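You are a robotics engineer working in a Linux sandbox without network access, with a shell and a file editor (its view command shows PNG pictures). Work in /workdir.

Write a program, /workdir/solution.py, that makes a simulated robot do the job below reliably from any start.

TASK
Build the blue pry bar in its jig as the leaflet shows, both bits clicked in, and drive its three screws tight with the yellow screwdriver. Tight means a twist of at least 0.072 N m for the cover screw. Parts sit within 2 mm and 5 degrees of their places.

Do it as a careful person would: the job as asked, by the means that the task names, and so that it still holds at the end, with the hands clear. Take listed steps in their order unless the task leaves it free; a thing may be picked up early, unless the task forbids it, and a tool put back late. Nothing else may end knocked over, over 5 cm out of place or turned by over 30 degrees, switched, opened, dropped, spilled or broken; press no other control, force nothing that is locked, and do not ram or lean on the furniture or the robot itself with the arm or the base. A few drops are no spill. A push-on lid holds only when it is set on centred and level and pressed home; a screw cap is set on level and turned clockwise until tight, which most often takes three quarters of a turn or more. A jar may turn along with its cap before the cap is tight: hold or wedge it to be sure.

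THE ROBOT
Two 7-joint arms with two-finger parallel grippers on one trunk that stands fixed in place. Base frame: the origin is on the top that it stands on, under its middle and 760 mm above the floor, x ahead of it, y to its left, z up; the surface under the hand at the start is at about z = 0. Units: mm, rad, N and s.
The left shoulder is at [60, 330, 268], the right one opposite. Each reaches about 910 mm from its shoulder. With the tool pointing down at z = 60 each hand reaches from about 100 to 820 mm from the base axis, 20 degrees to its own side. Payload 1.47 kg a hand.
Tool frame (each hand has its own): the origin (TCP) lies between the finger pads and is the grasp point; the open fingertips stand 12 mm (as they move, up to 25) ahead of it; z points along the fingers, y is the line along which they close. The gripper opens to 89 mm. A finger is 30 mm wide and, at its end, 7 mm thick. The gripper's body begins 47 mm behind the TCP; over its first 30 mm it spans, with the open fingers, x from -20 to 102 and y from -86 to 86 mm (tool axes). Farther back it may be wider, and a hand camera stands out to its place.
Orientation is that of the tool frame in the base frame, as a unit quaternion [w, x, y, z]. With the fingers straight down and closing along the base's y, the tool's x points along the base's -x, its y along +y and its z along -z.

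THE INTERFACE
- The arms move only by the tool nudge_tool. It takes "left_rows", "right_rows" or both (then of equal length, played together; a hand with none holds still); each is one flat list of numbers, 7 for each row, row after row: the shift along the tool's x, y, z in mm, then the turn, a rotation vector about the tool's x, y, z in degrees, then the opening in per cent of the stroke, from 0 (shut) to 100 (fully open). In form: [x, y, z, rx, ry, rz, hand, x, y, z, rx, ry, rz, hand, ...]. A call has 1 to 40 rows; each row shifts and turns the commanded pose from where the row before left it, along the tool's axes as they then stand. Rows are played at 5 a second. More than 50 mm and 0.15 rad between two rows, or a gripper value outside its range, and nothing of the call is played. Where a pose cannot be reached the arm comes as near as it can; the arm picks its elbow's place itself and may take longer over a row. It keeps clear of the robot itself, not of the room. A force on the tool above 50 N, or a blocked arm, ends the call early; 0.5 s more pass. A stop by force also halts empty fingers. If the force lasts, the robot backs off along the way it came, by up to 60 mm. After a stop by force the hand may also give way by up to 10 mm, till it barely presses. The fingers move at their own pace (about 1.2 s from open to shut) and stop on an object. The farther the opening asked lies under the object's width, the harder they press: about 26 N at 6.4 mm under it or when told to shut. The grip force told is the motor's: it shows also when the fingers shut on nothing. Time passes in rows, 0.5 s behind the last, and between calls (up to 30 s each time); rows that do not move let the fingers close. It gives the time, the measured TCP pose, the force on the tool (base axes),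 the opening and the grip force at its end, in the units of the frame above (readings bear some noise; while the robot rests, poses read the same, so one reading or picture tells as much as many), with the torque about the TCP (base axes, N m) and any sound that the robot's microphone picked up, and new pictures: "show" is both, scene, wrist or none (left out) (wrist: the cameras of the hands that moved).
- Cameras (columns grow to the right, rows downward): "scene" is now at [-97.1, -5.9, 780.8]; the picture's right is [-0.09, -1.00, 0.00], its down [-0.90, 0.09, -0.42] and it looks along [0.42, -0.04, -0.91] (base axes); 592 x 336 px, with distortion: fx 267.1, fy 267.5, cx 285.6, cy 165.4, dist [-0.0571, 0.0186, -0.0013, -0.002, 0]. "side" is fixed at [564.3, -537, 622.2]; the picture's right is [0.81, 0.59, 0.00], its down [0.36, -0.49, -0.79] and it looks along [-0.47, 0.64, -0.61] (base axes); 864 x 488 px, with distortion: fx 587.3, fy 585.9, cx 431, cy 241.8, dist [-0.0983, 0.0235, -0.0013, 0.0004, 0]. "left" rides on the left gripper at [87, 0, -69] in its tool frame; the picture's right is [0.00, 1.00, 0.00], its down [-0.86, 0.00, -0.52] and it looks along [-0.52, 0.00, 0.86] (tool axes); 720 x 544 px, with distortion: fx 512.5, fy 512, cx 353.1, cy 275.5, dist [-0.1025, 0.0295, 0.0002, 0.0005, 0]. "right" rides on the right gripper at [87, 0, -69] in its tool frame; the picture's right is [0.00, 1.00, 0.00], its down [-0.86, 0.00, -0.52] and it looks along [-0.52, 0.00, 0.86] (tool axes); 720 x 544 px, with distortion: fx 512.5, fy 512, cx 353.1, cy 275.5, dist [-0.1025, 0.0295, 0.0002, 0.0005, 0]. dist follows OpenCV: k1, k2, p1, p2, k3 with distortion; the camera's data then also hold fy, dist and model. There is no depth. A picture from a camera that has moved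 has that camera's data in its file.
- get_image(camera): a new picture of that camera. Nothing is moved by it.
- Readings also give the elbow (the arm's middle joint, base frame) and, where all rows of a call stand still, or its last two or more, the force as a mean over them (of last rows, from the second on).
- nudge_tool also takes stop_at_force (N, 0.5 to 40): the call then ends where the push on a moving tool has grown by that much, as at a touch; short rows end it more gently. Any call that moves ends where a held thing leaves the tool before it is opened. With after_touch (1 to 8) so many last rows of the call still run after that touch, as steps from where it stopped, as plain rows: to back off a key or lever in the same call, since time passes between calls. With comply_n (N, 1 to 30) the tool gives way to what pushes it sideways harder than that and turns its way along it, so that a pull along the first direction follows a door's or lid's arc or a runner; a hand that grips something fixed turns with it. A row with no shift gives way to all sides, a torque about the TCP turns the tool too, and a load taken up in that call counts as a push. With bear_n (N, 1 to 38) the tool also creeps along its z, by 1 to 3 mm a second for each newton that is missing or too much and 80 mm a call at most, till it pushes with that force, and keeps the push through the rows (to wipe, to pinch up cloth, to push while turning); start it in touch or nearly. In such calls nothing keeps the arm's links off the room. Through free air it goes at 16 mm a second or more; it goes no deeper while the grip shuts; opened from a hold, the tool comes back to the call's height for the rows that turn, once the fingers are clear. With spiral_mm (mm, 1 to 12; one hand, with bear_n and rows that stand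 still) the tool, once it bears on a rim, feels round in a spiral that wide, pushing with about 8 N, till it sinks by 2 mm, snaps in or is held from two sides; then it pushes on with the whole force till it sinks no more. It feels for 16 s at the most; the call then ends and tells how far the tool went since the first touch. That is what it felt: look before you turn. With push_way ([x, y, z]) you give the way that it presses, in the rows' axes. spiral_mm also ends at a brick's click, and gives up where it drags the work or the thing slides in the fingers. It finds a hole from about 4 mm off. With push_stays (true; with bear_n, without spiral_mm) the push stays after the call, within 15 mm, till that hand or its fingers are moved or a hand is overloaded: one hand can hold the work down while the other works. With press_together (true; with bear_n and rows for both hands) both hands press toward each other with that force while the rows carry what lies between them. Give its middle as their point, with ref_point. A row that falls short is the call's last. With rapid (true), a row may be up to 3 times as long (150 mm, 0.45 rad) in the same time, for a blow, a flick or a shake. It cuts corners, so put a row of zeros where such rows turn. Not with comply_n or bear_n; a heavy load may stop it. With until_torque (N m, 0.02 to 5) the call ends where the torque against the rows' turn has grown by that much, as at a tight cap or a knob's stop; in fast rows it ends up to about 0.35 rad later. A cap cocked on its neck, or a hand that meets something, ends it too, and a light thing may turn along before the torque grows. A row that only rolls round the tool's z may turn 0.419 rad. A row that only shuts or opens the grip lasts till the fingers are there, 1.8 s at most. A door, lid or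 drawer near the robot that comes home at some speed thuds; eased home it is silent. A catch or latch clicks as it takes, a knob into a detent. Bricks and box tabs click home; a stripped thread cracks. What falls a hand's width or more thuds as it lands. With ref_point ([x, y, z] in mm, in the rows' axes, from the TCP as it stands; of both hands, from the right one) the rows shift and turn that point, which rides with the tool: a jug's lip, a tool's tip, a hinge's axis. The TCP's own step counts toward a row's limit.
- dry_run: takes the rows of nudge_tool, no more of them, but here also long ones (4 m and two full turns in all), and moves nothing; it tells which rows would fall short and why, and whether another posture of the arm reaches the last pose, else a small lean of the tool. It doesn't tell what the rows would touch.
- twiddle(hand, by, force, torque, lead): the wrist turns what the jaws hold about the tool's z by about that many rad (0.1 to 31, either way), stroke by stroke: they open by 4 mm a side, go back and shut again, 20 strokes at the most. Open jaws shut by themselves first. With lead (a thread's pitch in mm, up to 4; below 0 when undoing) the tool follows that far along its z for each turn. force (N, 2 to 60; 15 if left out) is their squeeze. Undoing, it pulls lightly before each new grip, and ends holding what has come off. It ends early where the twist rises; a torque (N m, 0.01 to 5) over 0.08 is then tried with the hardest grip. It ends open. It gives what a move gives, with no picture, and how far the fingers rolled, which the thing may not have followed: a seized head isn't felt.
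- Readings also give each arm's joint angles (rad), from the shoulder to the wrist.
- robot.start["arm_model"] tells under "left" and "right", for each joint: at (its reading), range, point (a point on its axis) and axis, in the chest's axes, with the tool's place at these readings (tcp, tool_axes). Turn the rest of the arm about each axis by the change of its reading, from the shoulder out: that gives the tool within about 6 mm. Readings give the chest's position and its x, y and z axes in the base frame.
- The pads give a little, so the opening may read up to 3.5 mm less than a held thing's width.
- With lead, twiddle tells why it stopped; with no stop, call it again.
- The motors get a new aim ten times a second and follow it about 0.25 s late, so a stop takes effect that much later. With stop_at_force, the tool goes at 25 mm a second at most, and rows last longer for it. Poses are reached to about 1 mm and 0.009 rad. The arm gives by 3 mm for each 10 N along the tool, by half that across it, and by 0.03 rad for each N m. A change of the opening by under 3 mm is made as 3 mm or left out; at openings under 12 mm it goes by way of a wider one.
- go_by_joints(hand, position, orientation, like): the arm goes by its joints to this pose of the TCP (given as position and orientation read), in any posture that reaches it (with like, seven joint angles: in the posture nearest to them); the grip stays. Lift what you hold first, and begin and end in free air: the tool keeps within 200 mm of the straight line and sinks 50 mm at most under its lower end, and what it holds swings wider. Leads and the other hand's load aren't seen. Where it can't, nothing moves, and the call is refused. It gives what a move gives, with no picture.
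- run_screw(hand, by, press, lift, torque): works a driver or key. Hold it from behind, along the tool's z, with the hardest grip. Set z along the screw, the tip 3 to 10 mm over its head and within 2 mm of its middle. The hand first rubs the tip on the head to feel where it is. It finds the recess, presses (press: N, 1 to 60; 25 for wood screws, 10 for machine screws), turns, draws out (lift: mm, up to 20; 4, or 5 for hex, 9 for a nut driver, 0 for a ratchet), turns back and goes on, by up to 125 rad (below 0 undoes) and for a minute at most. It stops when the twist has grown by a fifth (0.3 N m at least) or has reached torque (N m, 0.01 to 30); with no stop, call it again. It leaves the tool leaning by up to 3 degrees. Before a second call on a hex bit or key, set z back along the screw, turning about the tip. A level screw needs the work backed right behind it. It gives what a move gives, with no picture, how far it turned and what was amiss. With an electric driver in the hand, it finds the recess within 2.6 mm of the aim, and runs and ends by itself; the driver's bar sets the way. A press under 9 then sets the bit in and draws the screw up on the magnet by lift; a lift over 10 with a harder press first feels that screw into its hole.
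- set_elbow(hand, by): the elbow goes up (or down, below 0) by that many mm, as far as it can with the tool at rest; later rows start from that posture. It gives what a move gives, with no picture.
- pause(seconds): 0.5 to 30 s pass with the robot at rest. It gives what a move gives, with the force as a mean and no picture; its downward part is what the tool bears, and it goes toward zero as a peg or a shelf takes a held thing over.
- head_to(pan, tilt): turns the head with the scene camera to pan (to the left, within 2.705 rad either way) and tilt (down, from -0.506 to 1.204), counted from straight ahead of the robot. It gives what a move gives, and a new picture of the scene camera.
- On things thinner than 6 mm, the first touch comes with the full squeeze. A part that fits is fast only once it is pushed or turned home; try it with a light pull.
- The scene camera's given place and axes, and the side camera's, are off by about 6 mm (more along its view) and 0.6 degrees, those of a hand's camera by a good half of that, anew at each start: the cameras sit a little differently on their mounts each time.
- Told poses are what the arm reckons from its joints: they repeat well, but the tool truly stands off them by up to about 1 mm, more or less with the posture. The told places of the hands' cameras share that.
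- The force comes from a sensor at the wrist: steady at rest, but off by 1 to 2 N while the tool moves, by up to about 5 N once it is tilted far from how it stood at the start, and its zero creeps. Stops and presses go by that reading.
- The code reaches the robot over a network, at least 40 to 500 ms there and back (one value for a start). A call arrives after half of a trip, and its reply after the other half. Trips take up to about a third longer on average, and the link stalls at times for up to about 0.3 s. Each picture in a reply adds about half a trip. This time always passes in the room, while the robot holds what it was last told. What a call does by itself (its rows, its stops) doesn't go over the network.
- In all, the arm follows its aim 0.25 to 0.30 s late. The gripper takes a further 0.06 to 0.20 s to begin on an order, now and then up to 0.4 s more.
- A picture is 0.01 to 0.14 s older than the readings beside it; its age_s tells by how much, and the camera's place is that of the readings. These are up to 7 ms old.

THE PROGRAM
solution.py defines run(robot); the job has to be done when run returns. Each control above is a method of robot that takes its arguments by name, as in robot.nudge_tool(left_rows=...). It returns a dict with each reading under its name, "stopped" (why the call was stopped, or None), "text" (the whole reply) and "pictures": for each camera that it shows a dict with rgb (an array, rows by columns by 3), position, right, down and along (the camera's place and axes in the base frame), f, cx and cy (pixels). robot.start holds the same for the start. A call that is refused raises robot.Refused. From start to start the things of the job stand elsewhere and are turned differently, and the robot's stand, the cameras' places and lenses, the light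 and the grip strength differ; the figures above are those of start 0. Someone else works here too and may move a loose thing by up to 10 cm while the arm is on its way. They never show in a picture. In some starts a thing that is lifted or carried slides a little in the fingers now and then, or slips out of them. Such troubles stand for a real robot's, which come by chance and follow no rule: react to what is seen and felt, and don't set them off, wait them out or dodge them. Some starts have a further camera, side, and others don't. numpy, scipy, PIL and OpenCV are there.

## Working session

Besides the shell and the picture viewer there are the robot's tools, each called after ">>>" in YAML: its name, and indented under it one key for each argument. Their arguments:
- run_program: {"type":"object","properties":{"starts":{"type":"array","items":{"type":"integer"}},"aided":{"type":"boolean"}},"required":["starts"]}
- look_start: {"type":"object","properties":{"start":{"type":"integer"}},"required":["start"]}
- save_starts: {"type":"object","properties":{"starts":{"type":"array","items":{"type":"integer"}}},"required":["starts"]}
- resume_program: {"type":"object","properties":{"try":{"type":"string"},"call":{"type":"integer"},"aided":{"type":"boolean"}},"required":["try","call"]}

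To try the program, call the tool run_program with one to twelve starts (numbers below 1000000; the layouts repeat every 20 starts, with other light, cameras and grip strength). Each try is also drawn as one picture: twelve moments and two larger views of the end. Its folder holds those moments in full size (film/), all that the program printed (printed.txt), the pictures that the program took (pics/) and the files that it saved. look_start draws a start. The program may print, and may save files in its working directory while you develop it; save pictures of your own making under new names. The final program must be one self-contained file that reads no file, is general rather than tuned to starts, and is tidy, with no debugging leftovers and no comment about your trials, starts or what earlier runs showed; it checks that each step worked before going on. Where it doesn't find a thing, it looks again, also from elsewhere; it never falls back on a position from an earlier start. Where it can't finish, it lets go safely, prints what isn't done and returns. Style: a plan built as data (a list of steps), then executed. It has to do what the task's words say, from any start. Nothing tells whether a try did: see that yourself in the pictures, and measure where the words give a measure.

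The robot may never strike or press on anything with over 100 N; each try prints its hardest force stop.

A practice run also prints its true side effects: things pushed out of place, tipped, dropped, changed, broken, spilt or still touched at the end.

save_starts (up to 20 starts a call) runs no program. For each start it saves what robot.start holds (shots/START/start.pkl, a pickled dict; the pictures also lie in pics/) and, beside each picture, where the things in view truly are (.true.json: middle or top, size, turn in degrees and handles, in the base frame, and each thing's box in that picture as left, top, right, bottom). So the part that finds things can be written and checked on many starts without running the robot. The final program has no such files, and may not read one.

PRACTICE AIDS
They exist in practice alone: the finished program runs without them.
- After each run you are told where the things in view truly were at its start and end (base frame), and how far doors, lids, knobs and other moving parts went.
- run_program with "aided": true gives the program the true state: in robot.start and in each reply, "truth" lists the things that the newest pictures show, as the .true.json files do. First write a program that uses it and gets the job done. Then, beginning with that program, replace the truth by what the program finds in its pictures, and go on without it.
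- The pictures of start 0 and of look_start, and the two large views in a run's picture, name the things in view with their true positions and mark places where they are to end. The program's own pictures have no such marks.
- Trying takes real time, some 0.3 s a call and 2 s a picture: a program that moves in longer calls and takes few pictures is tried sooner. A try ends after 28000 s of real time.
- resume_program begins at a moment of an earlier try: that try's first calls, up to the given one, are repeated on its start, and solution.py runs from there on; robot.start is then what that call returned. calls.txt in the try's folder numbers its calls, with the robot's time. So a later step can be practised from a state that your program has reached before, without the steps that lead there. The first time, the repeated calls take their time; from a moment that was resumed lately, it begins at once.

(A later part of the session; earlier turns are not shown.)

```bash
cd /workdir; cat dev/m_job.py | sed -n 1,420p
```

```text
# ---------------------------------------------------------------- the job

class Part:
    """How a part is handled.

    seat: its pose in the bar's frame; onto: the parts that it is lined up with; hold: where along it and how high
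    the fingertips go; span: where along it they may go; width: what they grip; drop: how far over its seat it is
    let go; lead: how far over its seat it may first touch; rests: the heights at which a small part lies on the
    bench, on the board or in its holder.
    """

    def __init__(self, kind, seat, onto, hold, span, width, drop, lead, rests=()):
        self.kind, self.shape, self.seat, self.onto = kind, SHAPES[kind], seat, onto
        self.hold, self.span, self.width, self.drop, self.lead, self.rests = hold, span, width, drop, lead, rests

    def grasp(self, yaw):
        return pose((self.hold[0], 0, self.hold[1] + finger_reach(self.width)), pointing_down(yaw))


PLATES = ('back plate', 'core', 'cover plate')
BIT = ((-3, -3.8), (-9, 4), 7.3, .8, 1.5, (3.2, 11.2, 19.2))
SCREW = ((0, 10.5), (-9, 10), 8.8)
PARTS = {
    'back plate': Part('back plate', flat(0, 0, 0), (), (0, -3), (-20, 29), 22, 0., 7.5),
    'core': Part('core', flat(0, 0, 4), PLATES[:1], (8, -2), (-20, 29), 22, 2., 11.3),
    'red bit': Part('red bit', flat(POCKETS[0], 0, 13), ('core',), *BIT),
    'green bit': Part('green bit', flat(POCKETS[1], 0, 13, 180), ('core',), *BIT),
    'cover plate': Part('cover plate', flat(0, 0, 10), PLATES[:2], (0, -2.3), (-20, 29), 22, 2.3, 5.3),
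    'clip': Part('clip', flat(PINS[0], 0, 13), PLATES, (14, .8), (6, 37), 11.6, 0., 2.6, (0, 8, 16)),
    'rear screw': Part('screw', flat(SCREW_HOLES[0], 0, 5), ('cover plate', 'clip'), *SCREW, 1.5, 9.5, (0, 10)),
    'middle screw': Part('screw', flat(SCREW_HOLES[1], 0, 5), PLATES[1:], *SCREW, 1., 8, (0, 10)),
    'front screw': Part('screw', flat(SCREW_HOLES[2], 0, 5), PLATES[1:], *SCREW, 1., 8, (0, 10)),
}
BAR = pose((-13.4, 0, 22))
CLICK_DEPTH, BIT_AIM, TUBE_WIDTH = 4.6, -.25, 8.
PECKS = [(0, 0), (0, 0), (1.1, 0), (-1.1, 0), (0, 1), (0, -1), (2.2, 0), (-2.2, 0)]
BENCH = (60, 420, -560, 380)
STATIONS = [(-45, 325), (45, 330), (128, 450)]
LEVELS = {'jig': [0], 'screwdriver': [15.5], 'screw': [16, 25]}
CARRY, TRAVEL, HIGH = 82., 105., 390.
DRIVER_GRASPS = {'left': pose((84, 0, 14), pointing_down(0)), 'right': pose((42, 0, 14), pointing_down(0)),
                 'butt': pose((30, 0, 0), rot('y', 90) @ rot('z', 180))}
DRIVER_WIDTH, DRIVER_HEIGHT = 31., 240.
MEETING = np.array([270., 0., 190.])
TWIST = .12


def at_height(T, z):
    return raised(T, z - T[2, 3])


def levelled(T):
    return flat(*T[:3, 3], bearing(T[:3, 0]))


def around(T, reach):
    return (T[0, 3] - reach, T[0, 3] + reach, T[1, 3] - reach, T[1, 3] + reach)


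def from_jig(jig, points):
    """How far these points lie from the jig's foot, seen from above."""
    return norm((abs(carry(inv(jig), points)[..., :2]) - (110, 33)).clip(0))


def driver_outline(T):
    """Points along the lying screwdriver, and the room that it and the fingers at its neck need there."""
    return [(carry(T, (x, 0, 0)), 22 if x < 65 else 34 if x < 105 else 9) for x in range(0, 205, 10)]


def kind_of(name):
    return PARTS[name].kind if name in PARTS else name


def need(condition, trouble):
    if not condition:
        raise Trouble(trouble)


class Job:
    def __init__(self, robot):
        self.left, self.right = Hand(robot, 'left'), Hand(robot, 'right')
        self.robot, self.hand = robot, None
        self.surveyed, self.surveys, self.emptied = [], 0, {}
        self.jig, self.built, self.slid = None, {}, np.zeros(3)
        self.tried, self.missed, self.turned = [], [], {}
        self.driver_home = self.driver_rest = None
        self.board, self.earlier, self.doubts, self.fumbles = None, [], Counter(), 0

    # ---- hands

    def free_hands(self):
        return [hand for hand in (self.left, self.right) if not hand.load]

    def other(self, hand):
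        return self.left if hand is self.right else self.right

    def swing_by(self, hand, stations):
        """Rises and swings round the shoulder, elbow up."""
        if hand.aim[2, 3] < HIGH - 90:
            inward = unit((hand.shoulder - hand.aim[:3, 3]) * (1, 1, 0)) * max(0, hand.radius(hand.aim[:3, 3]) - 540)
            hand.go(hand.eased(at_height(hand.aim, max(hand.aim[2, 3], CARRY))),
                    *(hand.eased(at_height(pose(inward) @ hand.aim, z)) for z in (210, HIGH - 60) if z > hand.aim[2, 3]))
        for way, radius in stations:
            hand.swing_to(hand.station(way, radius, HIGH))

    def park(self, hand):
        """Takes the hand out of the other's way; with the screwdriver in it, it stays low over the bench."""
        if hand is self.hand:
            self.hand = None
        if hand.load and not hand.parked:
            hand.go(at_height(hand.aim, DRIVER_HEIGHT), hand.station(30, 310, DRIVER_HEIGHT), step=30)
        elif not hand.parked:
            way = hand.side * bearing(hand.aim[:3, 3] - hand.shoulder)
            self.swing_by(hand, [s for s in STATIONS if s[0] > way - 30])
        hand.parked = True

    def use(self, hand):
        """Parks the other hand and brings this one over the bench."""
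        self.park(self.other(hand))
        if hand is not self.hand:
            if not hand.load:
                self.swing_by(hand, STATIONS[hand.parked::-1])
            self.hand, hand.parked = hand, False

    def travel(self, T, height=TRAVEL):
        """Poses that lead to T over everything on the bench."""
        hand = self.hand
        way = [at_height(P, max(P[2, 3], height)) for P in (hand.aim, T)]
        if hand.room(*hand.path(*way)) < min(-2, hand.room(hand.aim, T) - 2):
            way = map(hand.eased, (way[0], *hand.path(*way)))
        return *way, T

    def beside(self, T, by):
        """T shifted along the line of its fingers, to the side where the arm has more room."""
        return self.hand.eased(max((T @ pose((0, y, 0)) for y in (-by, by)), key=self.hand.room))

    # ---- looking

    def survey(self, places=None):
        """Pictures of the whole bench, from these places or from other ones each time."""
        hand = self.hand
        x, y = [(290, -40), (290, -40), (260, 10), (305, -10), (270, -65)][self.surveys % 5]
        self.surveys += 1
        hand.opening = 0 if hand.load else STROKE
        places = places or [pose((x, y + dy * hand.side, 320), pointing_down(180, 25)) for dy in (225, 40, -145)]
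        if hand.aim[2, 3] < DRIVER_HEIGHT:
            hand.go(hand.eased(at_height(hand.aim, DRIVER_HEIGHT if hand.load else 200)))
        hand.swing_to(places[0])
        self.surveyed, self.emptied = [hand.look(T) for T in places], {}
        for view in self.surveyed if hand.load else ():
            view.blinds.append((SHAPES[hand.load], view.tool @ hand.held))
        return self.surveyed

    def check_camera(self, name):
        """Measures how the hand's camera is mounted and how it shows colours."""
        hand = getattr(self, name)
        self.use(hand)
        views = self.survey()
        mount, share = calibrate(views)
        dbg('calibrated', hand.name, share, inv(MOUNT) @ mount)
        need(share > .4, f'the {name} camera does not show its fingers')
        hand.mount, hand.tint = mount, tint_of(views)
        hand.glare = np.mean([view.rgb.min(2) > 250 for view in views])
        for view in views:
            view.camera, view.tint = view.tool @ hand.mount, hand.tint
        self.left.leaflet = self.right.leaflet = find_leaflet(views)
        dbg('leaflet', hand.leaflet, 'glare', hand.glare)

    def note_bench(self):
        """Keeps pictures of the bench, against which a thing shows once it has fallen."""
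        self.use(self.right)
        self.surveys = 1
        self.earlier.append(self.survey())

    def overview(self):
        self.use(self.hand or self.right)
        return self.surveyed or self.survey()

    def assembly(self, with_jig=True):
        """All that is in the jig, as one shape in the jig's frame."""
        shape = Shape()
        shape.spots = SHAPES['jig'].spots
        if with_jig:
            shape.add(SHAPES['jig'], np.eye(4))
        for name, T in self.built.items():
            shape.add(PARTS[name].shape, T)
            if name in ('core', 'cover plate'):
                shape.spots = [(colour, carry(T, spots)) for colour, spots in SHAPES[name].spots] + shape.spots[-1:]
        return shape

    def sighted(self, kind, views, area=BENCH):
        """Where a loose thing of this kind may be, as (score, pose); what several pictures show comes first."""
        levels = LEVELS.get(kind, [6, 18, 34])
        area = (area[0], min(area[1], self.right.leaflet - 5), *area[2:])
        if kind == 'screw':
            found = [find_heads(view, area, levels) for view in views]
        else:
            shape = self.assembly() if kind == 'jig' else SHAPES[kind]
            found = [find_shape(view, shape, area, levels) for view in views]
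        placed = [T for name, seat in self.built.items() if PARTS[name].kind == kind
                  for T in (self.jig @ seat, self.emptied.get(name, self.jig @ seat))]
        ranked = [(score + sum(max([s * np.exp(-(norm((U - T)[:3, 3]) / 7) ** 2) for s, U in others], default=0)
                               for others in found), T)
                  for score, T in sum(found, []) if all(apart(T, P) > 14 for P in placed)]
        return distinct(sorted(((score / 2, T) for score, T in ranked), key=lambda f: -f[0]), 6, 14)

    def sight(self, kind):
        """As sighted, in the survey; where that shows nothing clearly, the other hand looks as well."""
        found = self.sighted(kind, self.overview())
        if not found or found[0][0] < .5:
            self.use(self.other(self.hand))
            found = sorted(found + self.sighted(kind, self.survey()), key=lambda f: -f[0])
        dbg(kind, 'survey', *sum(found[:4], ()))
        need(found and found[0][0] > .2, f'the {kind} is not in sight')
        return found

    def find_jig(self):
        views = self.overview()
        found = self.sighted('jig', views)
        if self.jig is not None:
            stayed = [settle(view, self.assembly(), self.jig) for view in views]
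            found = sorted(found + [(min(3 * score, max(score, .55)), T) for score, T in stayed], key=lambda f: -f[0])
        dbg('jig', *sum(found[:2], ()))
        need(found and found[0][0] > .5, 'the jig is not in sight')
        self.jig = at_height(levelled(found[0][1]), 0)

    def see_jig(self, views, others=()):
        """Measures the jig again near its last place."""
        whole = self.assembly()
        T = views[-1].search(whole, self.jig, offsets((5, .7), (5, .7), None, None, None, (2, .5)), 2, others)[0]
        T, share = refine(views, whole, at_height(levelled(T), 0), (3, 3, 1.5, .2, .2, 2), others)
        dbg('  jig', share, T)
        need(share > .35, 'the jig is not where it was')
        self.jig = T

    # ---- making room

    def seat(self, name):
        """Where the part is to go, by the parts that it is lined up with."""
        part = PARTS[name]
        seats = [self.built[n] @ inv(PARTS[n].seat) @ part.seat for n in part.onto] or [BAR @ part.seat]
        return self.jig @ flat(*np.mean(seats, 0)[:2, 3], (BAR @ part.seat)[2, 3], bearing(np.mean(seats, 0)[:3, 0]))

    def ways(self, name, T, jig, step=90):
        """Each way to take the part at T and set it in: (mm to spare, hand, its pose, the grasp in its frame)."""
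        part = PARTS[name]
        sources = [flat(*T[:3, 3], yaw) for yaw in range(0, 360, step)] if part.kind == 'screw' else [levelled(T)]
        return [(hand.room(S @ grasp, jig @ BAR @ part.seat @ grasp), hand, S, grasp)
                for hand in (self.left, self.right) for S in sources for grasp in map(part.grasp, (0, 180))]

    def obstacles(self, with_driver):
        """Points on the bench that the jig must keep away from, and by how much."""
        views = self.overview()
        things = [(p, 8) for p in carry(find_board(views, BENCH)[1], SHAPES['board'].edges[:, :3])]
        things += [(T[:3, 3], 22) for score, T in self.sighted('screw', views) if score > .6]
        things += [((self.right.leaflet, y, 0), 25) for y in range(BENCH[2], BENCH[3], 10)]
        for _, T in self.sighted('screwdriver', views)[:with_driver]:
            things += driver_outline(T)
        points, margins = map(np.array, zip(*things))
        clear = from_jig(self.jig, points) > 0
        return points[clear], margins[clear]

    def free_shift(self, spare, obstacles):
        """The shortest slide of the jig that leaves the arms some room and brings it no nearer to anything."""
        points, margins = obstacles
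        least = np.minimum(margins, from_jig(self.jig, points) - 2)
        for wanted, shift in product((12, 5), sorted(offsets((120, 4), (120, 4), None, None, None, None)[:, :3], key=norm)):
            if all((from_jig(pose(t * shift) @ self.jig, points) >= least).all() for t in (1, .75, .5, .25)):
                if spare(pose(shift) @ self.jig, wanted):
                    return shift

    def make_room(self, name=None, T=None):
        """Slides the jig, if need be, to where the parts, and the one at T as it lies, can be brought over their seats."""
        at_source = name and max(hand.room(S @ grasp) for _, hand, S, grasp in self.ways(name, T, self.jig))

        def spare(jig, margin):
            holes = carry(jig @ BAR, [(x, 0, 0) for x in SCREW_HOLES])
            nearest = min(norm((holes - centre)[:, :2]).min() - radius for centre, radius in
                          ((self.right.shoulder, 165), (self.left.shoulder, 220), (np.zeros(3), 135)))
            return (nearest > margin
                    and all(max(way[0] for way in self.ways(other, jig @ BAR @ part.seat, jig, 360)) > margin / 2
                            for other, part in PARTS.items() if other not in self.built)
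                    and (not name or max(way[0] for way in self.ways(name, T, jig)) > min(margin / 2, at_source - 1)))

        for _ in range(4):
            if spare(self.jig, -1):
                return
            obstacles = self.obstacles(True)
            shift = self.free_shift(spare, obstacles)
            dbg('shift', shift)
            if shift is None:
                need(self.free_shift(spare, self.obstacles(False)) is not None, 'there is no room to work at the jig')
                self.set_driver_aside()
            else:
                self.slide_jig(shift, obstacles[0])
        raise Trouble('the jig does not come to where there is room')

    def slide_jig(self, shift, points):
        """Grips the jig across its foot and slides it along the bench."""
        def merit(way):
            hand, x, lean, grasp = way
            ends = [T @ grasp for T in (self.jig, pose(shift) @ self.jig)]
            beside = np.vstack([carry(T, [(dx, y, 18) for dx in (-12, 12) for y in (-48, 48)]) for T in ends])
            clear = norm(beside[:, None, :2] - points[:, :2]).min()
            return min(hand.room(*ends), 20) + min(clear, 25) - .1 * abs(x) - .2 * lean + 10 * (hand is self.right)

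        hand, _, _, grasp = max(((hand, x, lean, pose((x, 0, 5 + .26 * lean), pointing_down(yaw, lean)) @ pose((0, 0, -finger_reach(66))))
                                 for hand in self.free_hands() for x in (-92, -50, 0, 50, 92)
                                 for lean in (0, 20) for yaw in (0, 180)), key=merit)
        self.use(hand)
        dbg('slide', hand.name, grasp, hand.room(self.jig @ grasp))
        hand.opening = STROKE
        self.see_jig([hand.look(*self.travel(raised(self.jig @ grasp, 70)))])
        goal = levelled(self.jig) @ grasp
        hand.opening = 80
        hand.go(raised(goal, 25))
        need(hand.feel(goal, 5, 2) < 3, 'a finger met something beside the jig')
        unloaded = hand.force[2]
        hand.grip(0)
        need(abs(hand.gap - 65) < 4, 'the fingers missed the jig')
        start = hand.at
        for rise in (3.5, 1.5, 1.5, 1.5):
            hand.go(raised(hand.aim, rise), step=1.8)
            dbg('  lifted', unloaded - hand.force[2], (hand.at - start)[2, 3])
            if unloaded - hand.force[2] > 8 or (hand.at - start)[2, 3] > 1.5:
                break
        for _ in range(4):
            before, rest = hand.at, (shift - (hand.at - start)[:3, 3]) * (1, 1, 0)
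            hand.feel(pose(rest) @ hand.aim, 25, 2.5)
            dbg('  slid', rest, (hand.at - start)[:3, 3], hand.force, hand.gap, bool(hand.reply['stopped']))
            if apart(hand.at, pose(shift) @ start) < 4 or apart(hand.at, before) < 1.5:
                break
        hand.go(pose(((hand.at - hand.aim)[:3, 3]) * (1, 1, 0)) @ at_height(hand.aim, start[2, 3] + .5), step=1.8)
        moved_by = (hand.at - start)[:3, 3] * (1, 1, 0)
        self.jig, self.slid = pose(moved_by) @ self.jig, self.slid + moved_by
        hand.grip(80)
        hand.go(raised(hand.aim, 25), step=8)
        hand.opening = STROKE
        self.see_jig([hand.look(raised(hand.aim, 45))])

    def slide_jig_back(self):
        """Undoes the jig's slide where that was long or took it to the screwdriver's place."""
        for _ in range(3):
            in_the_way = self.driver_home is not None and any(from_jig(self.jig, p) < room - 4
                                                              for p, room in driver_outline(self.driver_home))
            if norm(self.slid) < (12 if in_the_way else 35):
                return
            self.slide_jig(-self.slid, self.obstacles(not self.right.load)[0])
        raise Trouble('the jig does not slide')

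    # ---- parts

    def stands_free(self, name, T):
        """Whether the part at T is a screw outside the board's tubes."""
        return PARTS[name].kind == 'screw' and norm((carry(self.board, TUBES) - T[:3, 3])[:, :2]).min() > 10

    def choose(self, name, T):
        """The way to handle the part that has room, sees the bar, clears what is near and has not failed yet."""
        part, ground = PARTS[name], self.stands_free(name, T) and self.ground()

        def merit(way):
            room, hand, S, grasp = way
            inward = -(part.seat @ grasp)[0, 0] * part.seat[0, 3] / 10
            tips = carry(S @ grasp, [(x, y, 25) for x in (-15, 15) for y in (-17, 17)])
            twist = abs(hand.twist(self.seat(name) @ grasp))
            blocked = sum(ground.clearance(carry(S @ grasp, hand_points(round(part.width), margin) + 25 * UP)) < 0
                          for margin in (0, 4, 8, 12, 16, 20)) if ground else 0
            return (min(room, 25) + 4 * min(room, 0) + 8 * (hand is self.hand) + inward + 2 * min(from_jig(self.jig, tips).min(), 6)
                    - twist / 20 - 5 * blocked - 60 * hand.glare - 9 * self.failures(name, hand, S @ grasp))

        _, hand, S, grasp = max(self.ways(name, T, self.jig, 15 if ground else 90), key=merit)
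        self.use(hand)
        return S, grasp

    def likeliest(self, kind, found):
        """The best of these (score, pose), counting less what has led to nothing; it is noted as such until it is confirmed."""
        T = max(found, key=lambda f: f[0] * .5 ** sum(k == kind and apart(U, f[1]) < 12 for k, U in self.missed))[1]
        self.missed.append((kind, T))
        return T

    def failures(self, name, hand, G):
        return sum(n == name and h is hand and apart(G, U) < 25 and angle(U[:3, 0], G[:3, 0]) < 15 for n, h, U in self.tried)

    def locate(self, name):
        """Finds the part and looks at it closely from two sides; gives its pose and the grasp in its frame."""
        part = PARTS[name]
        round_ = part.kind == 'screw'
        T = self.likeliest(part.kind, self.sight(part.kind))
        if round_:
            self.board = find_board(self.overview(), BENCH)[1]
        for _ in range(3):
            self.make_room(name, T)
            aimed, grasp = self.choose(name, T)
            hand = self.hand
            dbg('  hand', hand.name, heading((aimed @ grasp)[:3, :3]), hand.room(aimed @ grasp, self.seat(name) @ grasp))
            hand.opening = STROKE
            over = at_height(aimed @ grasp @ pose((10 if part.width > 20 else -30, 0, 0)), TRAVEL)
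            first = hand.look(*self.travel(self.beside(over, 40)))
            found = self.sighted(part.kind, [first], around(T, 110 if part.width > 20 else 60))
            dbg('  first', *sum(found[:2], ()))
            need(found and found[0][0] > .3, f'the {name} is not where it was')
            T = max(found, key=lambda f: f[0] * (1.5 if round_ and apart(f[1], aimed) < 16 else 1))[1]
            T = pose(T[:3, 3], aimed[:3, :3]) if round_ else T
            if apart(T, aimed) < 20 and angle(T[:3, 0], aimed[:3, 0]) < 20:
                break
        self.tried.append((name, hand, T @ grasp))
        hand.opening = part.width + 20
        second = hand.look(raised(levelled(T) @ grasp, 35))
        sight = unit(first.camera[:3, 3] - T[:3, 3])
        shape = SHAPES['head'] if round_ else part.shape
        sigma = (3, 3, 3, .01, .01, .01) if round_ else (3, 3, 3, 1, 3 if part.width > 20 else .01, 3)
        T, share = max((refine([first, second], shape, pose(sight * d) @ T, sigma) for d in steps(20, 2)), key=lambda t: t[1])
        dbg('  second', share, T)
        need(share > .35, f'the {name} is not where it was')
        self.missed.pop()
        rest = min((0, 8) if self.stands_free(name, T) else part.rests, key=lambda z: abs(z - T[2, 3]), default=np.inf)
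        if abs(rest - T[2, 3]) < 3.2:
            sight = second.camera[:3, 3] - T[:3, 3]
```

```bash
cd /workdir; sed -n 420,800p dev/m_job.py
```

```text
            sight = second.camera[:3, 3] - T[:3, 3]
            T = refine([first, second], shape, pose(sight * (rest - T[2, 3]) / sight[2]) @ T, (3, 3, .25, *sigma[3:]))[0]
            dbg('  rests', T)
        return (levelled(T) if angle(T[:3, 2], UP) < 2.5 else T), grasp

    def pick_up(self, name, T, goal, width, margin, grounded=False):
        """Comes down over the thing at T, grips it and lifts it a little. A screw's tube is wider than its head.

        For a grounded grip, the fingertips bear lightly on what the thing lies on.
        """
        hand = self.hand
        hand.opening = width + margin
        hand.go(goal @ pose((0, 0, -16)))
        short = hand.feel(goal @ pose((0, 0, 1.5 * grounded)), 4) - 1.5 * grounded
        need(short < 3.5, f'a finger met something at the {name}')
        if grounded:
            hand.play([hand.at @ pose((0, 0, 1.8))] * 2, False)
        held = inv(hand.at) @ T
        hand.grip(0)
        if width == SCREW[2] and hand.gap > width + .25:
            hand.grip(width + margin)
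            hand.go(raised(hand.aim, 1.2))
            held = inv(hand.at) @ T
            hand.grip(0)
        dbg('  gripped', short, hand.gap, hand.force, hand.at)
        need(abs(hand.gap - width) < max(2.2, width / 8) and abs(hand.gap - TUBE_WIDTH) > .45, f'the fingers missed the {name}')
        held[1, 3] = (inv(goal) @ T)[1, 3]
        hand.load, hand.held, hand.source = name, held, T
        self.left.snapped = self.right.snapped = False
        hand.go(raised(hand.aim, 15), step=5)

    def see_held(self, view):
        """Measures how the part sits in the fingers; a bit is hidden by them, and is centred later."""
        hand, part = self.hand, PARTS[self.hand.load]
        need(abs(hand.gap - part.width) < 2.2, f'the {hand.load} has left the fingers')
        if 'bit' in part.kind:
            return
        sigma = (3, .5, .5, .5, 1, 1) if part.width > 20 else (3, .5, .3, .5, .5, .01 if part.kind == 'screw' else 1)
        slides = offsets((8, .3), (.6, .3), None, None, (6, 1.5) if part.width > 20 else None, None)
        fits = []
        for sunk in (0,) if part.kind == 'screw' else (0, 2, 3, 4, 5, 6, 7):
            start = view.search(part.shape, view.tool @ hand.held @ pose((0, 0, -sunk)), slides, 1)[0]
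            T, share = refine([view], part.shape, start, sigma, reaches=(3, 2, 2))
            fits.append((share - .13 * (sunk > 0), T))
        share, T = max(fits, key=lambda fit: fit[0])
        dbg('  held', share, inv(hand.held) @ inv(view.tool) @ T, hand.gap)
        need(share > .3, f'the {hand.load} has turned in the fingers')
        hand.held = inv(view.tool) @ T

    def set_in(self, name):
        """Lowers the part into its seat; where it meets a rim, looks again and tries a little to the side."""
        part, hand = PARTS[name], self.hand
        drift, longer = np.zeros(3), 0
        hand.go(*self.travel(raised(self.seat(name) @ inv(hand.held), 30), CARRY), step=30)
        for x, y in PECKS:
            view = hand.look(raised(self.seat(name) @ inv(hand.held), part.lead + 16))
            self.see_held(view)
            self.see_jig([view], [(part.shape, view.tool @ hand.held)])
            goal = pose(-drift) @ self.seat(name) @ pose((x + BIT_AIM * ('bit' in name), y, 0)) @ inv(hand.held)
            hand.go(raised(goal, part.lead + 3))
            dbg('  hover off', inv(raised(goal, part.lead + 3)) @ hand.at)
            short = hand.feel(raised(goal, part.drop - .5), 3.5)
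            dbg('  short', short, hand.force, hand.reply['stopped'], inv(goal) @ hand.at)
            if short < (4 if part.kind == 'screw' else 1.9):
                hand.let_go(8)
                hand.go(raised(hand.aim, 20), step=7)
                return
            drift = (hand.at - goal)[:3, 3] * (.8, .8, 0)
            early = (hand.at - goal)[2, 3] - part.lead
            if part.width < 10 and -1 < longer + early < 3.5:
                hand.held, longer = hand.held @ pose((0, 0, -early)), longer + early
        raise Trouble(f'the {name} does not go into its seat')

    def grasp_at(self, name, T):
        """The part's grasp at T that has room and needs the least turn from where the hand is."""
        hand = self.hand
        return max((T @ PARTS[name].grasp(yaw) for yaw in (0, 180)), key=lambda G: hand.room(G) - angle(G[:3, 0], hand.aim[:3, 0]))

    def over(self, name):
        """A pose from which the hand's camera sees the part's seat well."""
        grasp = self.grasp_at(name, self.seat(name))
        return self.hand.eased(at_height(grasp @ pose((0 if PARTS[name].width > 20 else -25, 0, 0)), TRAVEL - 10))

    def inspect(self, name):
        """Two pictures of the part's seat, from the side and from above."""
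        hand, over = self.hand, self.over(name)
        hand.opening = STROKE
        return [hand.look(*self.travel(self.beside(over, 45), CARRY)), hand.look(over)]

    def seated(self, name):
        """Looks whether the part sits where it should, and if so notes its place; a bit may have clicked in already."""
        part, views = PARTS[name], self.inspect(name)
        self.see_jig(views, [(part.shape, self.seat(name))])
        seat, rest = self.seat(name), [(self.assembly(), self.jig)]
        sigma = (1.5, 1.5, 2, .01, .01, .01) if part.kind == 'screw' else (1.5, 1.5, 2, 1, 1, 2)
        sight = unit((views[1].camera - seat)[:3, 3])
        lifts = [d * UP for d in (0, 2, 4)] + [d * way for way in (UP, sight) for d in (3, 6, 9) if 'bit' not in name]
        fits = [refine(views, part.shape, pose(lift) @ seat, sigma, rest)[0] for lift in lifts]
        share, T = max(((shown(views[('bit' in name):], part.shape, T, rest), T) for T in fits), key=lambda fit: fit[0])
        off, colour = inv(seat) @ T, colour_score(views[1], part.shape, T)
        dbg('  placed', share, colour, off, inv(self.jig @ BAR @ part.seat) @ T)
        if (share > (.4 if part.kind == 'screw' else .3) and colour > .6 and norm(off[:2, 3]) < 1.9
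                and abs(off[2, 3]) < (3.5 if part.width < 10 else 1.8) and norm(turn_of(off[:3, :3])) < 5):
            self.built[name] = at_height(levelled(inv(self.jig) @ T), (BAR @ part.seat)[2, 3])
        elif 'bit' in name and self.snapped():
            self.built[name] = inv(self.jig) @ seat
        return name in self.built

    def fit(self, name):
        """Takes the part from where it lies ready or, after a mishap or two vain tries, from wherever it is.

        Where that search fails, a small part is looked for again as if it lay ready.
        """
        part = PARTS[name]
        self.doubts[name] += 1
        if self.doubts[name] < 3:
            T, grasp = self.locate(name)
            self.pick_up(name, T, raised(T @ grasp, 2.7 * (name == 'back plate' and abs(T[2, 3] - 16) > 1.5)), part.width, 10)
            self.emptied[name] = T
        else:
            self.use(max(self.ways(name, self.seat(name), self.jig), key=lambda w: min(w[0], 20) + 5 * (w[1] is self.hand))[1])
            if self.seated(name):
                return
            self.doubts[name] = 2 if name in PLATES else 1
            self.retrieve(name)
        self.doubts[name] = 2
        self.set_in(name)
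        need(self.seated(name), f'the {name} is not in its seat')

    def snapped(self):
        return self.left.snapped or self.right.snapped

    def bit_offset(self, name):
        """How far the bit lies toward its tip from the middle of its pocket, by its band and the pocket's dots."""
        self.hand.opening = STROKE
        view = self.hand.look(*self.travel(self.over(name), CARRY))
        self.see_jig([view])
        colour, seat = name.split()[0], self.seat(name)
        return (colour_middle(view, colour, seat @ pose((-3.05, 0, 3.2)), 6, (-1, 0, 1))
                - colour_middle(view, colour, seat @ pose((0, 0, -3)), 4.5, (-8.3, -7.6, -6.9, 6.9, 7.6, 8.3)))

    def shift_bit(self, name, by):
        """Takes the bit where it lies on its pocket and sets it down so much nearer its tip."""
        part, hand, seat = PARTS[name], self.hand, self.seat(name)
        goal = raised(self.grasp_at(name, seat), part.drop)
        hand.opening = part.width + 10
        hand.go(raised(goal, 25), raised(goal, 8))
        need(hand.feel(raised(goal, -1), 3.5) < 3.5, f'a finger met something at the {name}')
        hand.grip(0)
        dbg('  regrip', hand.gap, inv(goal) @ hand.at)
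        if hand.gap > 3:
            hand.land(pose(by * seat[:3, 0]) @ hand.at, np.zeros(3), .3)
        dbg('  shifted', by, hand.gap, inv(goal) @ hand.at)
        hand.let_go(8)
        hand.go(raised(hand.aim, 20), step=7)

    def press_bit(self, name):
        """Presses on the bit with the shut fingertips, harder if it does not click."""
        hand = self.hand
        top = self.seat(name) @ pose((-2, 0, 3.2 + finger_reach(0)))
        goal = pose(top[:3, 3], self.grasp_at(name, top)[:3, :3])
        hand.opening = 0
        hand.go(raised(goal, 25))
        hand.grip(0)
        hand.go(raised(goal, 4))
        for force in (15, 26):
            hand.feel(raised(goal, -CLICK_DEPTH - 2 - .4 * force), force)
            dbg('  press', hand.force, inv(goal) @ hand.at, bool(hand.reply['stopped']), self.snapped())
            if self.snapped():
                break
        hand.go(raised(goal, 25), step=8)

    def click(self, name):
        """Centres the bit on its pocket and presses it home."""
        for aim in (BIT_AIM, BIT_AIM - .3, BIT_AIM - .3):
            for _ in range(4):
                off = self.bit_offset(name) - aim
                dbg('  offset', off)
                if -.8 < off < .4 or self.snapped():
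                    break
                self.shift_bit(name, -off)
            self.press_bit(name)
            if self.snapped():
                self.left.snapped = self.right.snapped = False
                self.built[name] = inv(self.jig) @ raised(self.seat(name), -CLICK_DEPTH)
                return
        raise Trouble(f'the {name} does not click in')

    # ---- things that have fallen

    def neighbours(self, name, views, T):
        """The other loose things around T, as (shape, pose)."""
        kinds = {part.kind for other, part in PARTS.items() if other not in (name, *self.built)} | {'screwdriver'} - {name}
        reach = {kind: 90 + LOOSE[kind].length / 2 for kind in sorted(kinds)}
        ground = self.ground()
        return [(SHAPES[kind], raised(U, max(0, -ground.clearance(carry(U, SHAPES[kind].corners), ground.lowest)))) for kind in reach
                for score, U in self.sighted(kind, views, around(T, reach[kind]))[:3 if kind == 'screw' else 1] if score > .7]

    def ground(self, things=(), T=None):
        """The jig, the board and these things, less any at T."""
        taken = [carry(self.jig @ U, (0, 0, z)) for name, U in self.built.items() if 'screw' in name for z in (6, 12, 18)]
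        return Ground([(self.assembly(), self.jig), (SHAPES['board'], self.board)]
                      + [(shape, U) for shape, U in things if norm((T - U)[:3, 3]) > 9], self.right.leaflet - 12, taken)

    def fits_seat(self, name, hand, held):
        """The part's pose in this hand if the arm can bring it to its seat so, else None."""
        turns = (0, 180) if PARTS[name].kind == 'screw' else (0,)
        held = max((held @ flat(0, 0, 0, a) for a in turns), key=lambda H: hand.room(self.seat(name) @ inv(H)))
        return held if hand.room(self.seat(name) @ inv(held)) > 0 else None

    def best_grip(self, name, T, ground, looked=None):
        """The surest grip that leads to the seat soonest, as (merit, hand, grip); looked is the tool's pose for the last picture."""
        part = PARTS.get(name)
        shape = LOOSE[kind_of(name)]
        ranked = []
        for grip in grips(shape, T, part, ground):
            held = inv(grip.tool) @ grip.thing
            off = abs((held @ shape.middle)[0, 3])
            worth = (3 * min(grip.bite, 2.5) + grip.margin / 2 - angle(grip.tool[:3, 2], -UP) / 10 - 6 * off / (20 + shape.length / 4)
                     + 12 * (grip.usual or part is not None and second_grasp(part, held, grip.width) is not None))
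            ranked.append((worth, grip, held))

        def merit(hand, worth, grip, held):
            room = hand.room(grip.tool, raised(grip.tool, 50))
            seen = looked is not None and hand is self.hand and angle(looked[:3, 1], grip.tool[:3, 1]) < 25
            return (worth + min(room, 0) * 9 + min(room, 20) / 5 + (hand is self.hand) + 2 * seen - 7 * self.failures(name, hand, grip.tool)
                    - 10 * (grip.usual and self.fits_seat(name, hand, held) is None) - 30 * hand.glare)

        best, hand, grip = max(((merit(hand, *way), hand, way[1]) for hand in self.free_hands() for way in ranked),
                               key=lambda m: m[0], default=(-np.inf, None, None))
        dbg('  grip', len(ranked), hand and hand.name, best, *(grip[1:] if grip else ()))
        return best, hand, grip

    def sweep(self, shape, T, ground):
        """Pushes the thing toward open ground with the shut fingers; gives the push, or None if there is no way."""
        hand = self.hand

        def merit(way):
            worth, start, push = way
            return (worth + 9 * min(hand.room(start, pose(push) @ start), 0) - angle(start[:3, 0], hand.aim[:3, 0]) / 60
                    - 5 * self.failures('sweep', hand, start))

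        ways = [(worth, start @ flat(0, 0, 0, a), push) for worth, start, push in strokes(shape, T, ground) for a in (0, 180)]
        worth, start, push = max(ways, key=merit, default=(0, None, None))
        dbg('  sweep', len(ways), worth, start, push)
        if start is None or hand.room(start) < -3:
            return None
        self.tried.append(('sweep', hand, start))
        hand.opening = 0
        hand.go(*self.travel(raised(start, 22), CARRY))
        hand.grip(0)
        if hand.feel(start, 3) < 2.5:
            hand.feel(pose(push) @ raised(hand.aim, .3), 8)
        push = (hand.at - start)[:3, 3] * (1, 1, 0)
        dbg('  swept', push, hand.at[2, 3] - start[2, 3], hand.force)
        hand.go(raised(hand.aim, 25), step=8)
        return push

    def look_closely(self, shape, T, yaw):
        """Three pictures of the thing at T, with the hand turned alike for all."""
        hand, small = self.hand, shape.length < 60
        over = pose((*carry(T, shape.middle[:3, 3])[:2], TRAVEL - 10 if small else 160), pointing_down(yaw))
        sides = [over @ pose((x, y, 0)) for x in ((-45, 0) if small else (10, 50)) for y in (-40, 40)]
        hand.opening = STROKE
        places = sorted(sides, key=lambda P: hand.room(P) < 5)[:2] + [over]
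        return [hand.look(*self.travel(P, CARRY)) for P in places if hand.room(P) > -10]

    def trace(self, name):
        """Finds the thing however it lies and brings a hand over it; gives the way to grip it."""
        kind = kind_of(name)
        shape = LOOSE[kind]
        self.use(self.right)
        before = self.earlier[0 if sum(k == 'fallen ' + kind for k, _ in self.missed) % 3 == 2 else -1]
        views, self.surveyed = self.survey([view.tool for view in before]), []
        self.board = find_board(views, BENCH)[1]
        for view, earlier in zip(views, before):
            favour_new(view, earlier, shape.spots[0][0])
        found = rummage(views, shape, (BENCH[0], self.right.leaflet - 12, *BENCH[2:]), self.ground())
        dbg(kind, 'rummaged', *sum(found[:4], ()))
        T = self.likeliest('fallen ' + kind, found)
        things, looked, centred = self.neighbours(name, views, T), None, False
        for _ in range(8):
            ground = self.ground(things, T)
            merit, hand, grip = self.best_grip(name, T, ground, looked)
            push = self.sweep(shape, T, ground) if looked is not None and merit < 4 + 3 * self.fumbles else None
            if push is not None:
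                T, hand, yaw, self.fumbles = pose(.8 * push) @ T, self.hand, heading(self.hand.aim[:3, :3]), 0
            elif merit < -20:
                hand, yaw = max(product(self.free_hands(), range(0, 360, 45)),
                                key=lambda w: min(w[0].room(pose((*T[:2, 3], CARRY), pointing_down(w[1]))), 30)
                                - 30 * (looked is not None and angle(looked[:3, 1], pointing_down(w[1])[:, 1]) < 60))
            elif looked is not None and hand is self.hand and angle(looked[:3, 1], grip.tool[:3, 1]) < 25 and centred:
                return grip
            else:
                yaw = heading(grip.tool[:3, :3])
            self.use(hand)
            views = self.look_closely(shape, T, yaw)
            need(views, f'the {name} lies out of reach')
            looked = views[-1].tool
            self.board, self.jig = (adjusted(views, *thing) for thing in ((SHAPES['board'], self.board), (self.assembly(), self.jig)))
            found = rummage(views, shape, around(T @ shape.middle, shape.length / 2 + 12), self.ground(things, T))
            dbg('  close', *sum(found[:3], ()))
            score, centred, T = found[0][0], apart(found[0][1] @ shape.middle, T @ shape.middle) < 25, found[0][1]
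            if score < .2:
                self.doubts[name] = 1
                raise Trouble(f'the {name} is not in sight')
        raise Trouble(f'the {name} lies where the fingers cannot take it')

    def put_aside(self):
        """Lays the part that the working hand holds on the board, as nearly level as the hand can tilt it."""
        hand = self.hand
        shape = LOOSE[kind_of(hand.load)]
        along = (hand.held @ shape.middle)[:3, 0]
        up = unit(np.cross(along, np.cross((.02, 0, -1), along))) if shape.round else hand.held[:3, 2]
        tilted = pose(R=FLIP @ turn(unit(np.cross(up, -UP)) * min(angle(up, -UP), 24 + 12 * max(0, up[0]))))
        M = tilted @ hand.held @ shape.middle
        y, rest = (-21, 16) if hand.load in PLATES else (-4, 8)
        z = max(rest - carry(tilted @ hand.held, shape.points)[:, 2].min(),
                8 - carry(tilted, fingers(hand.gap + 8).corners)[:, 2].min())
        goals = [levelled(at_height(self.board, 0)) @ flat(-6, y, z, a - bearing(M[:3, 0])) @ pose(M[:3, 3] * (-1, -1, 0)) @ tilted
                 for a in (0, 180)]
        self.lay_down(max(goals, key=hand.room) @ hand.held)

    def pick_fallen(self, name):
        """Picks the thing up however it lies; gives the grip."""
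        grip = self.trace(name)
        hand = self.hand
        self.tried.append((name, hand, grip.tool))
        self.fumbles += 1
        hand.opening = grip.width + grip.margin
        hand.go(*self.travel(grip.tool @ pose((0, 0, -45)), CARRY))
        try:
            self.pick_up(name, grip.thing, grip.tool, grip.width, grip.margin, grip.grounded)
        finally:
            hand.source = None
        self.fumbles = 0
        self.missed.pop()
        return grip

    def retrieve(self, name):
        """Gets a part that lies anyhow into a hand as its seat needs it, by way of the other hand or of the board."""
        part = PARTS[name]
        for _ in range(4):
            grip = self.pick_fallen(name)
            grasp = second_grasp(part, self.hand.held, grip.width)
            if grasp is not None:
                def room(G):
                    fits = self.fits_seat(name, self.other(self.hand), inv(G)) is not None
                    return min(self.meeting(self.hand, G)[0], 10) + 10 * fits
                self.hand_over(max((grasp @ flat(0, 0, 0, a) for a in (0, 180)), key=room), part.width, 8)
            held = self.fits_seat(name, self.hand, self.hand.held) if grip.usual or grasp is not None else None
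            if held is not None:
                self.hand.held = held
                return
            self.put_aside()
        raise Trouble(f'the {name} does not come to lie the right way')

    # ---- handing over

    def meeting(self, giver, grasp):
        """The giver's pose at which both hands lean toward the thing, each from its own side."""
        K = giver.held @ grasp
        spread = angle(K[:3, 2], UP)
        poses = [pose(R=pointing_down(yaw * giver.side, -spread / 2) @ rot('z', -side))
                 for yaw in (80, 90, 100) for side in ([bearing(K[:3, 2])] if spread < 165 else (0, 180))]
        poses = [pose(MEETING - carry(G, K[:3, 3] / 2)) @ G for G in poses]
        return max(((min(giver.room(G), self.other(giver).room(G @ K)), G) for G in poses), key=lambda m: m[0])

    def hand_over(self, grasp, width=DRIVER_WIDTH, margin=28):
        """Passes what the working hand holds to the other, which comes with its fingers so much wider."""
        giver, taker = self.hand, self.other(self.hand)
        offer = self.meeting(giver, grasp)[1]
        dbg('meeting', giver.name, offer)
        clear = max(giver.aim[2, 3], 130)
        giver.go(at_height(giver.aim, clear), pose((*offer[:2, 3], clear), pointing_down(heading(offer[:3, :3]))), offer, step=30)
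        goal = giver.at @ giver.held @ grasp
        try:
            self.swing_by(taker, STATIONS[1:2])
            taker.parked, taker.opening = False, width + margin
            taker.swing_to(pose((290, 210 * taker.side, 300), pointing_down(heading(goal[:3, :3]))))
            taker.go(goal @ pose((0, 0, -80)))
```

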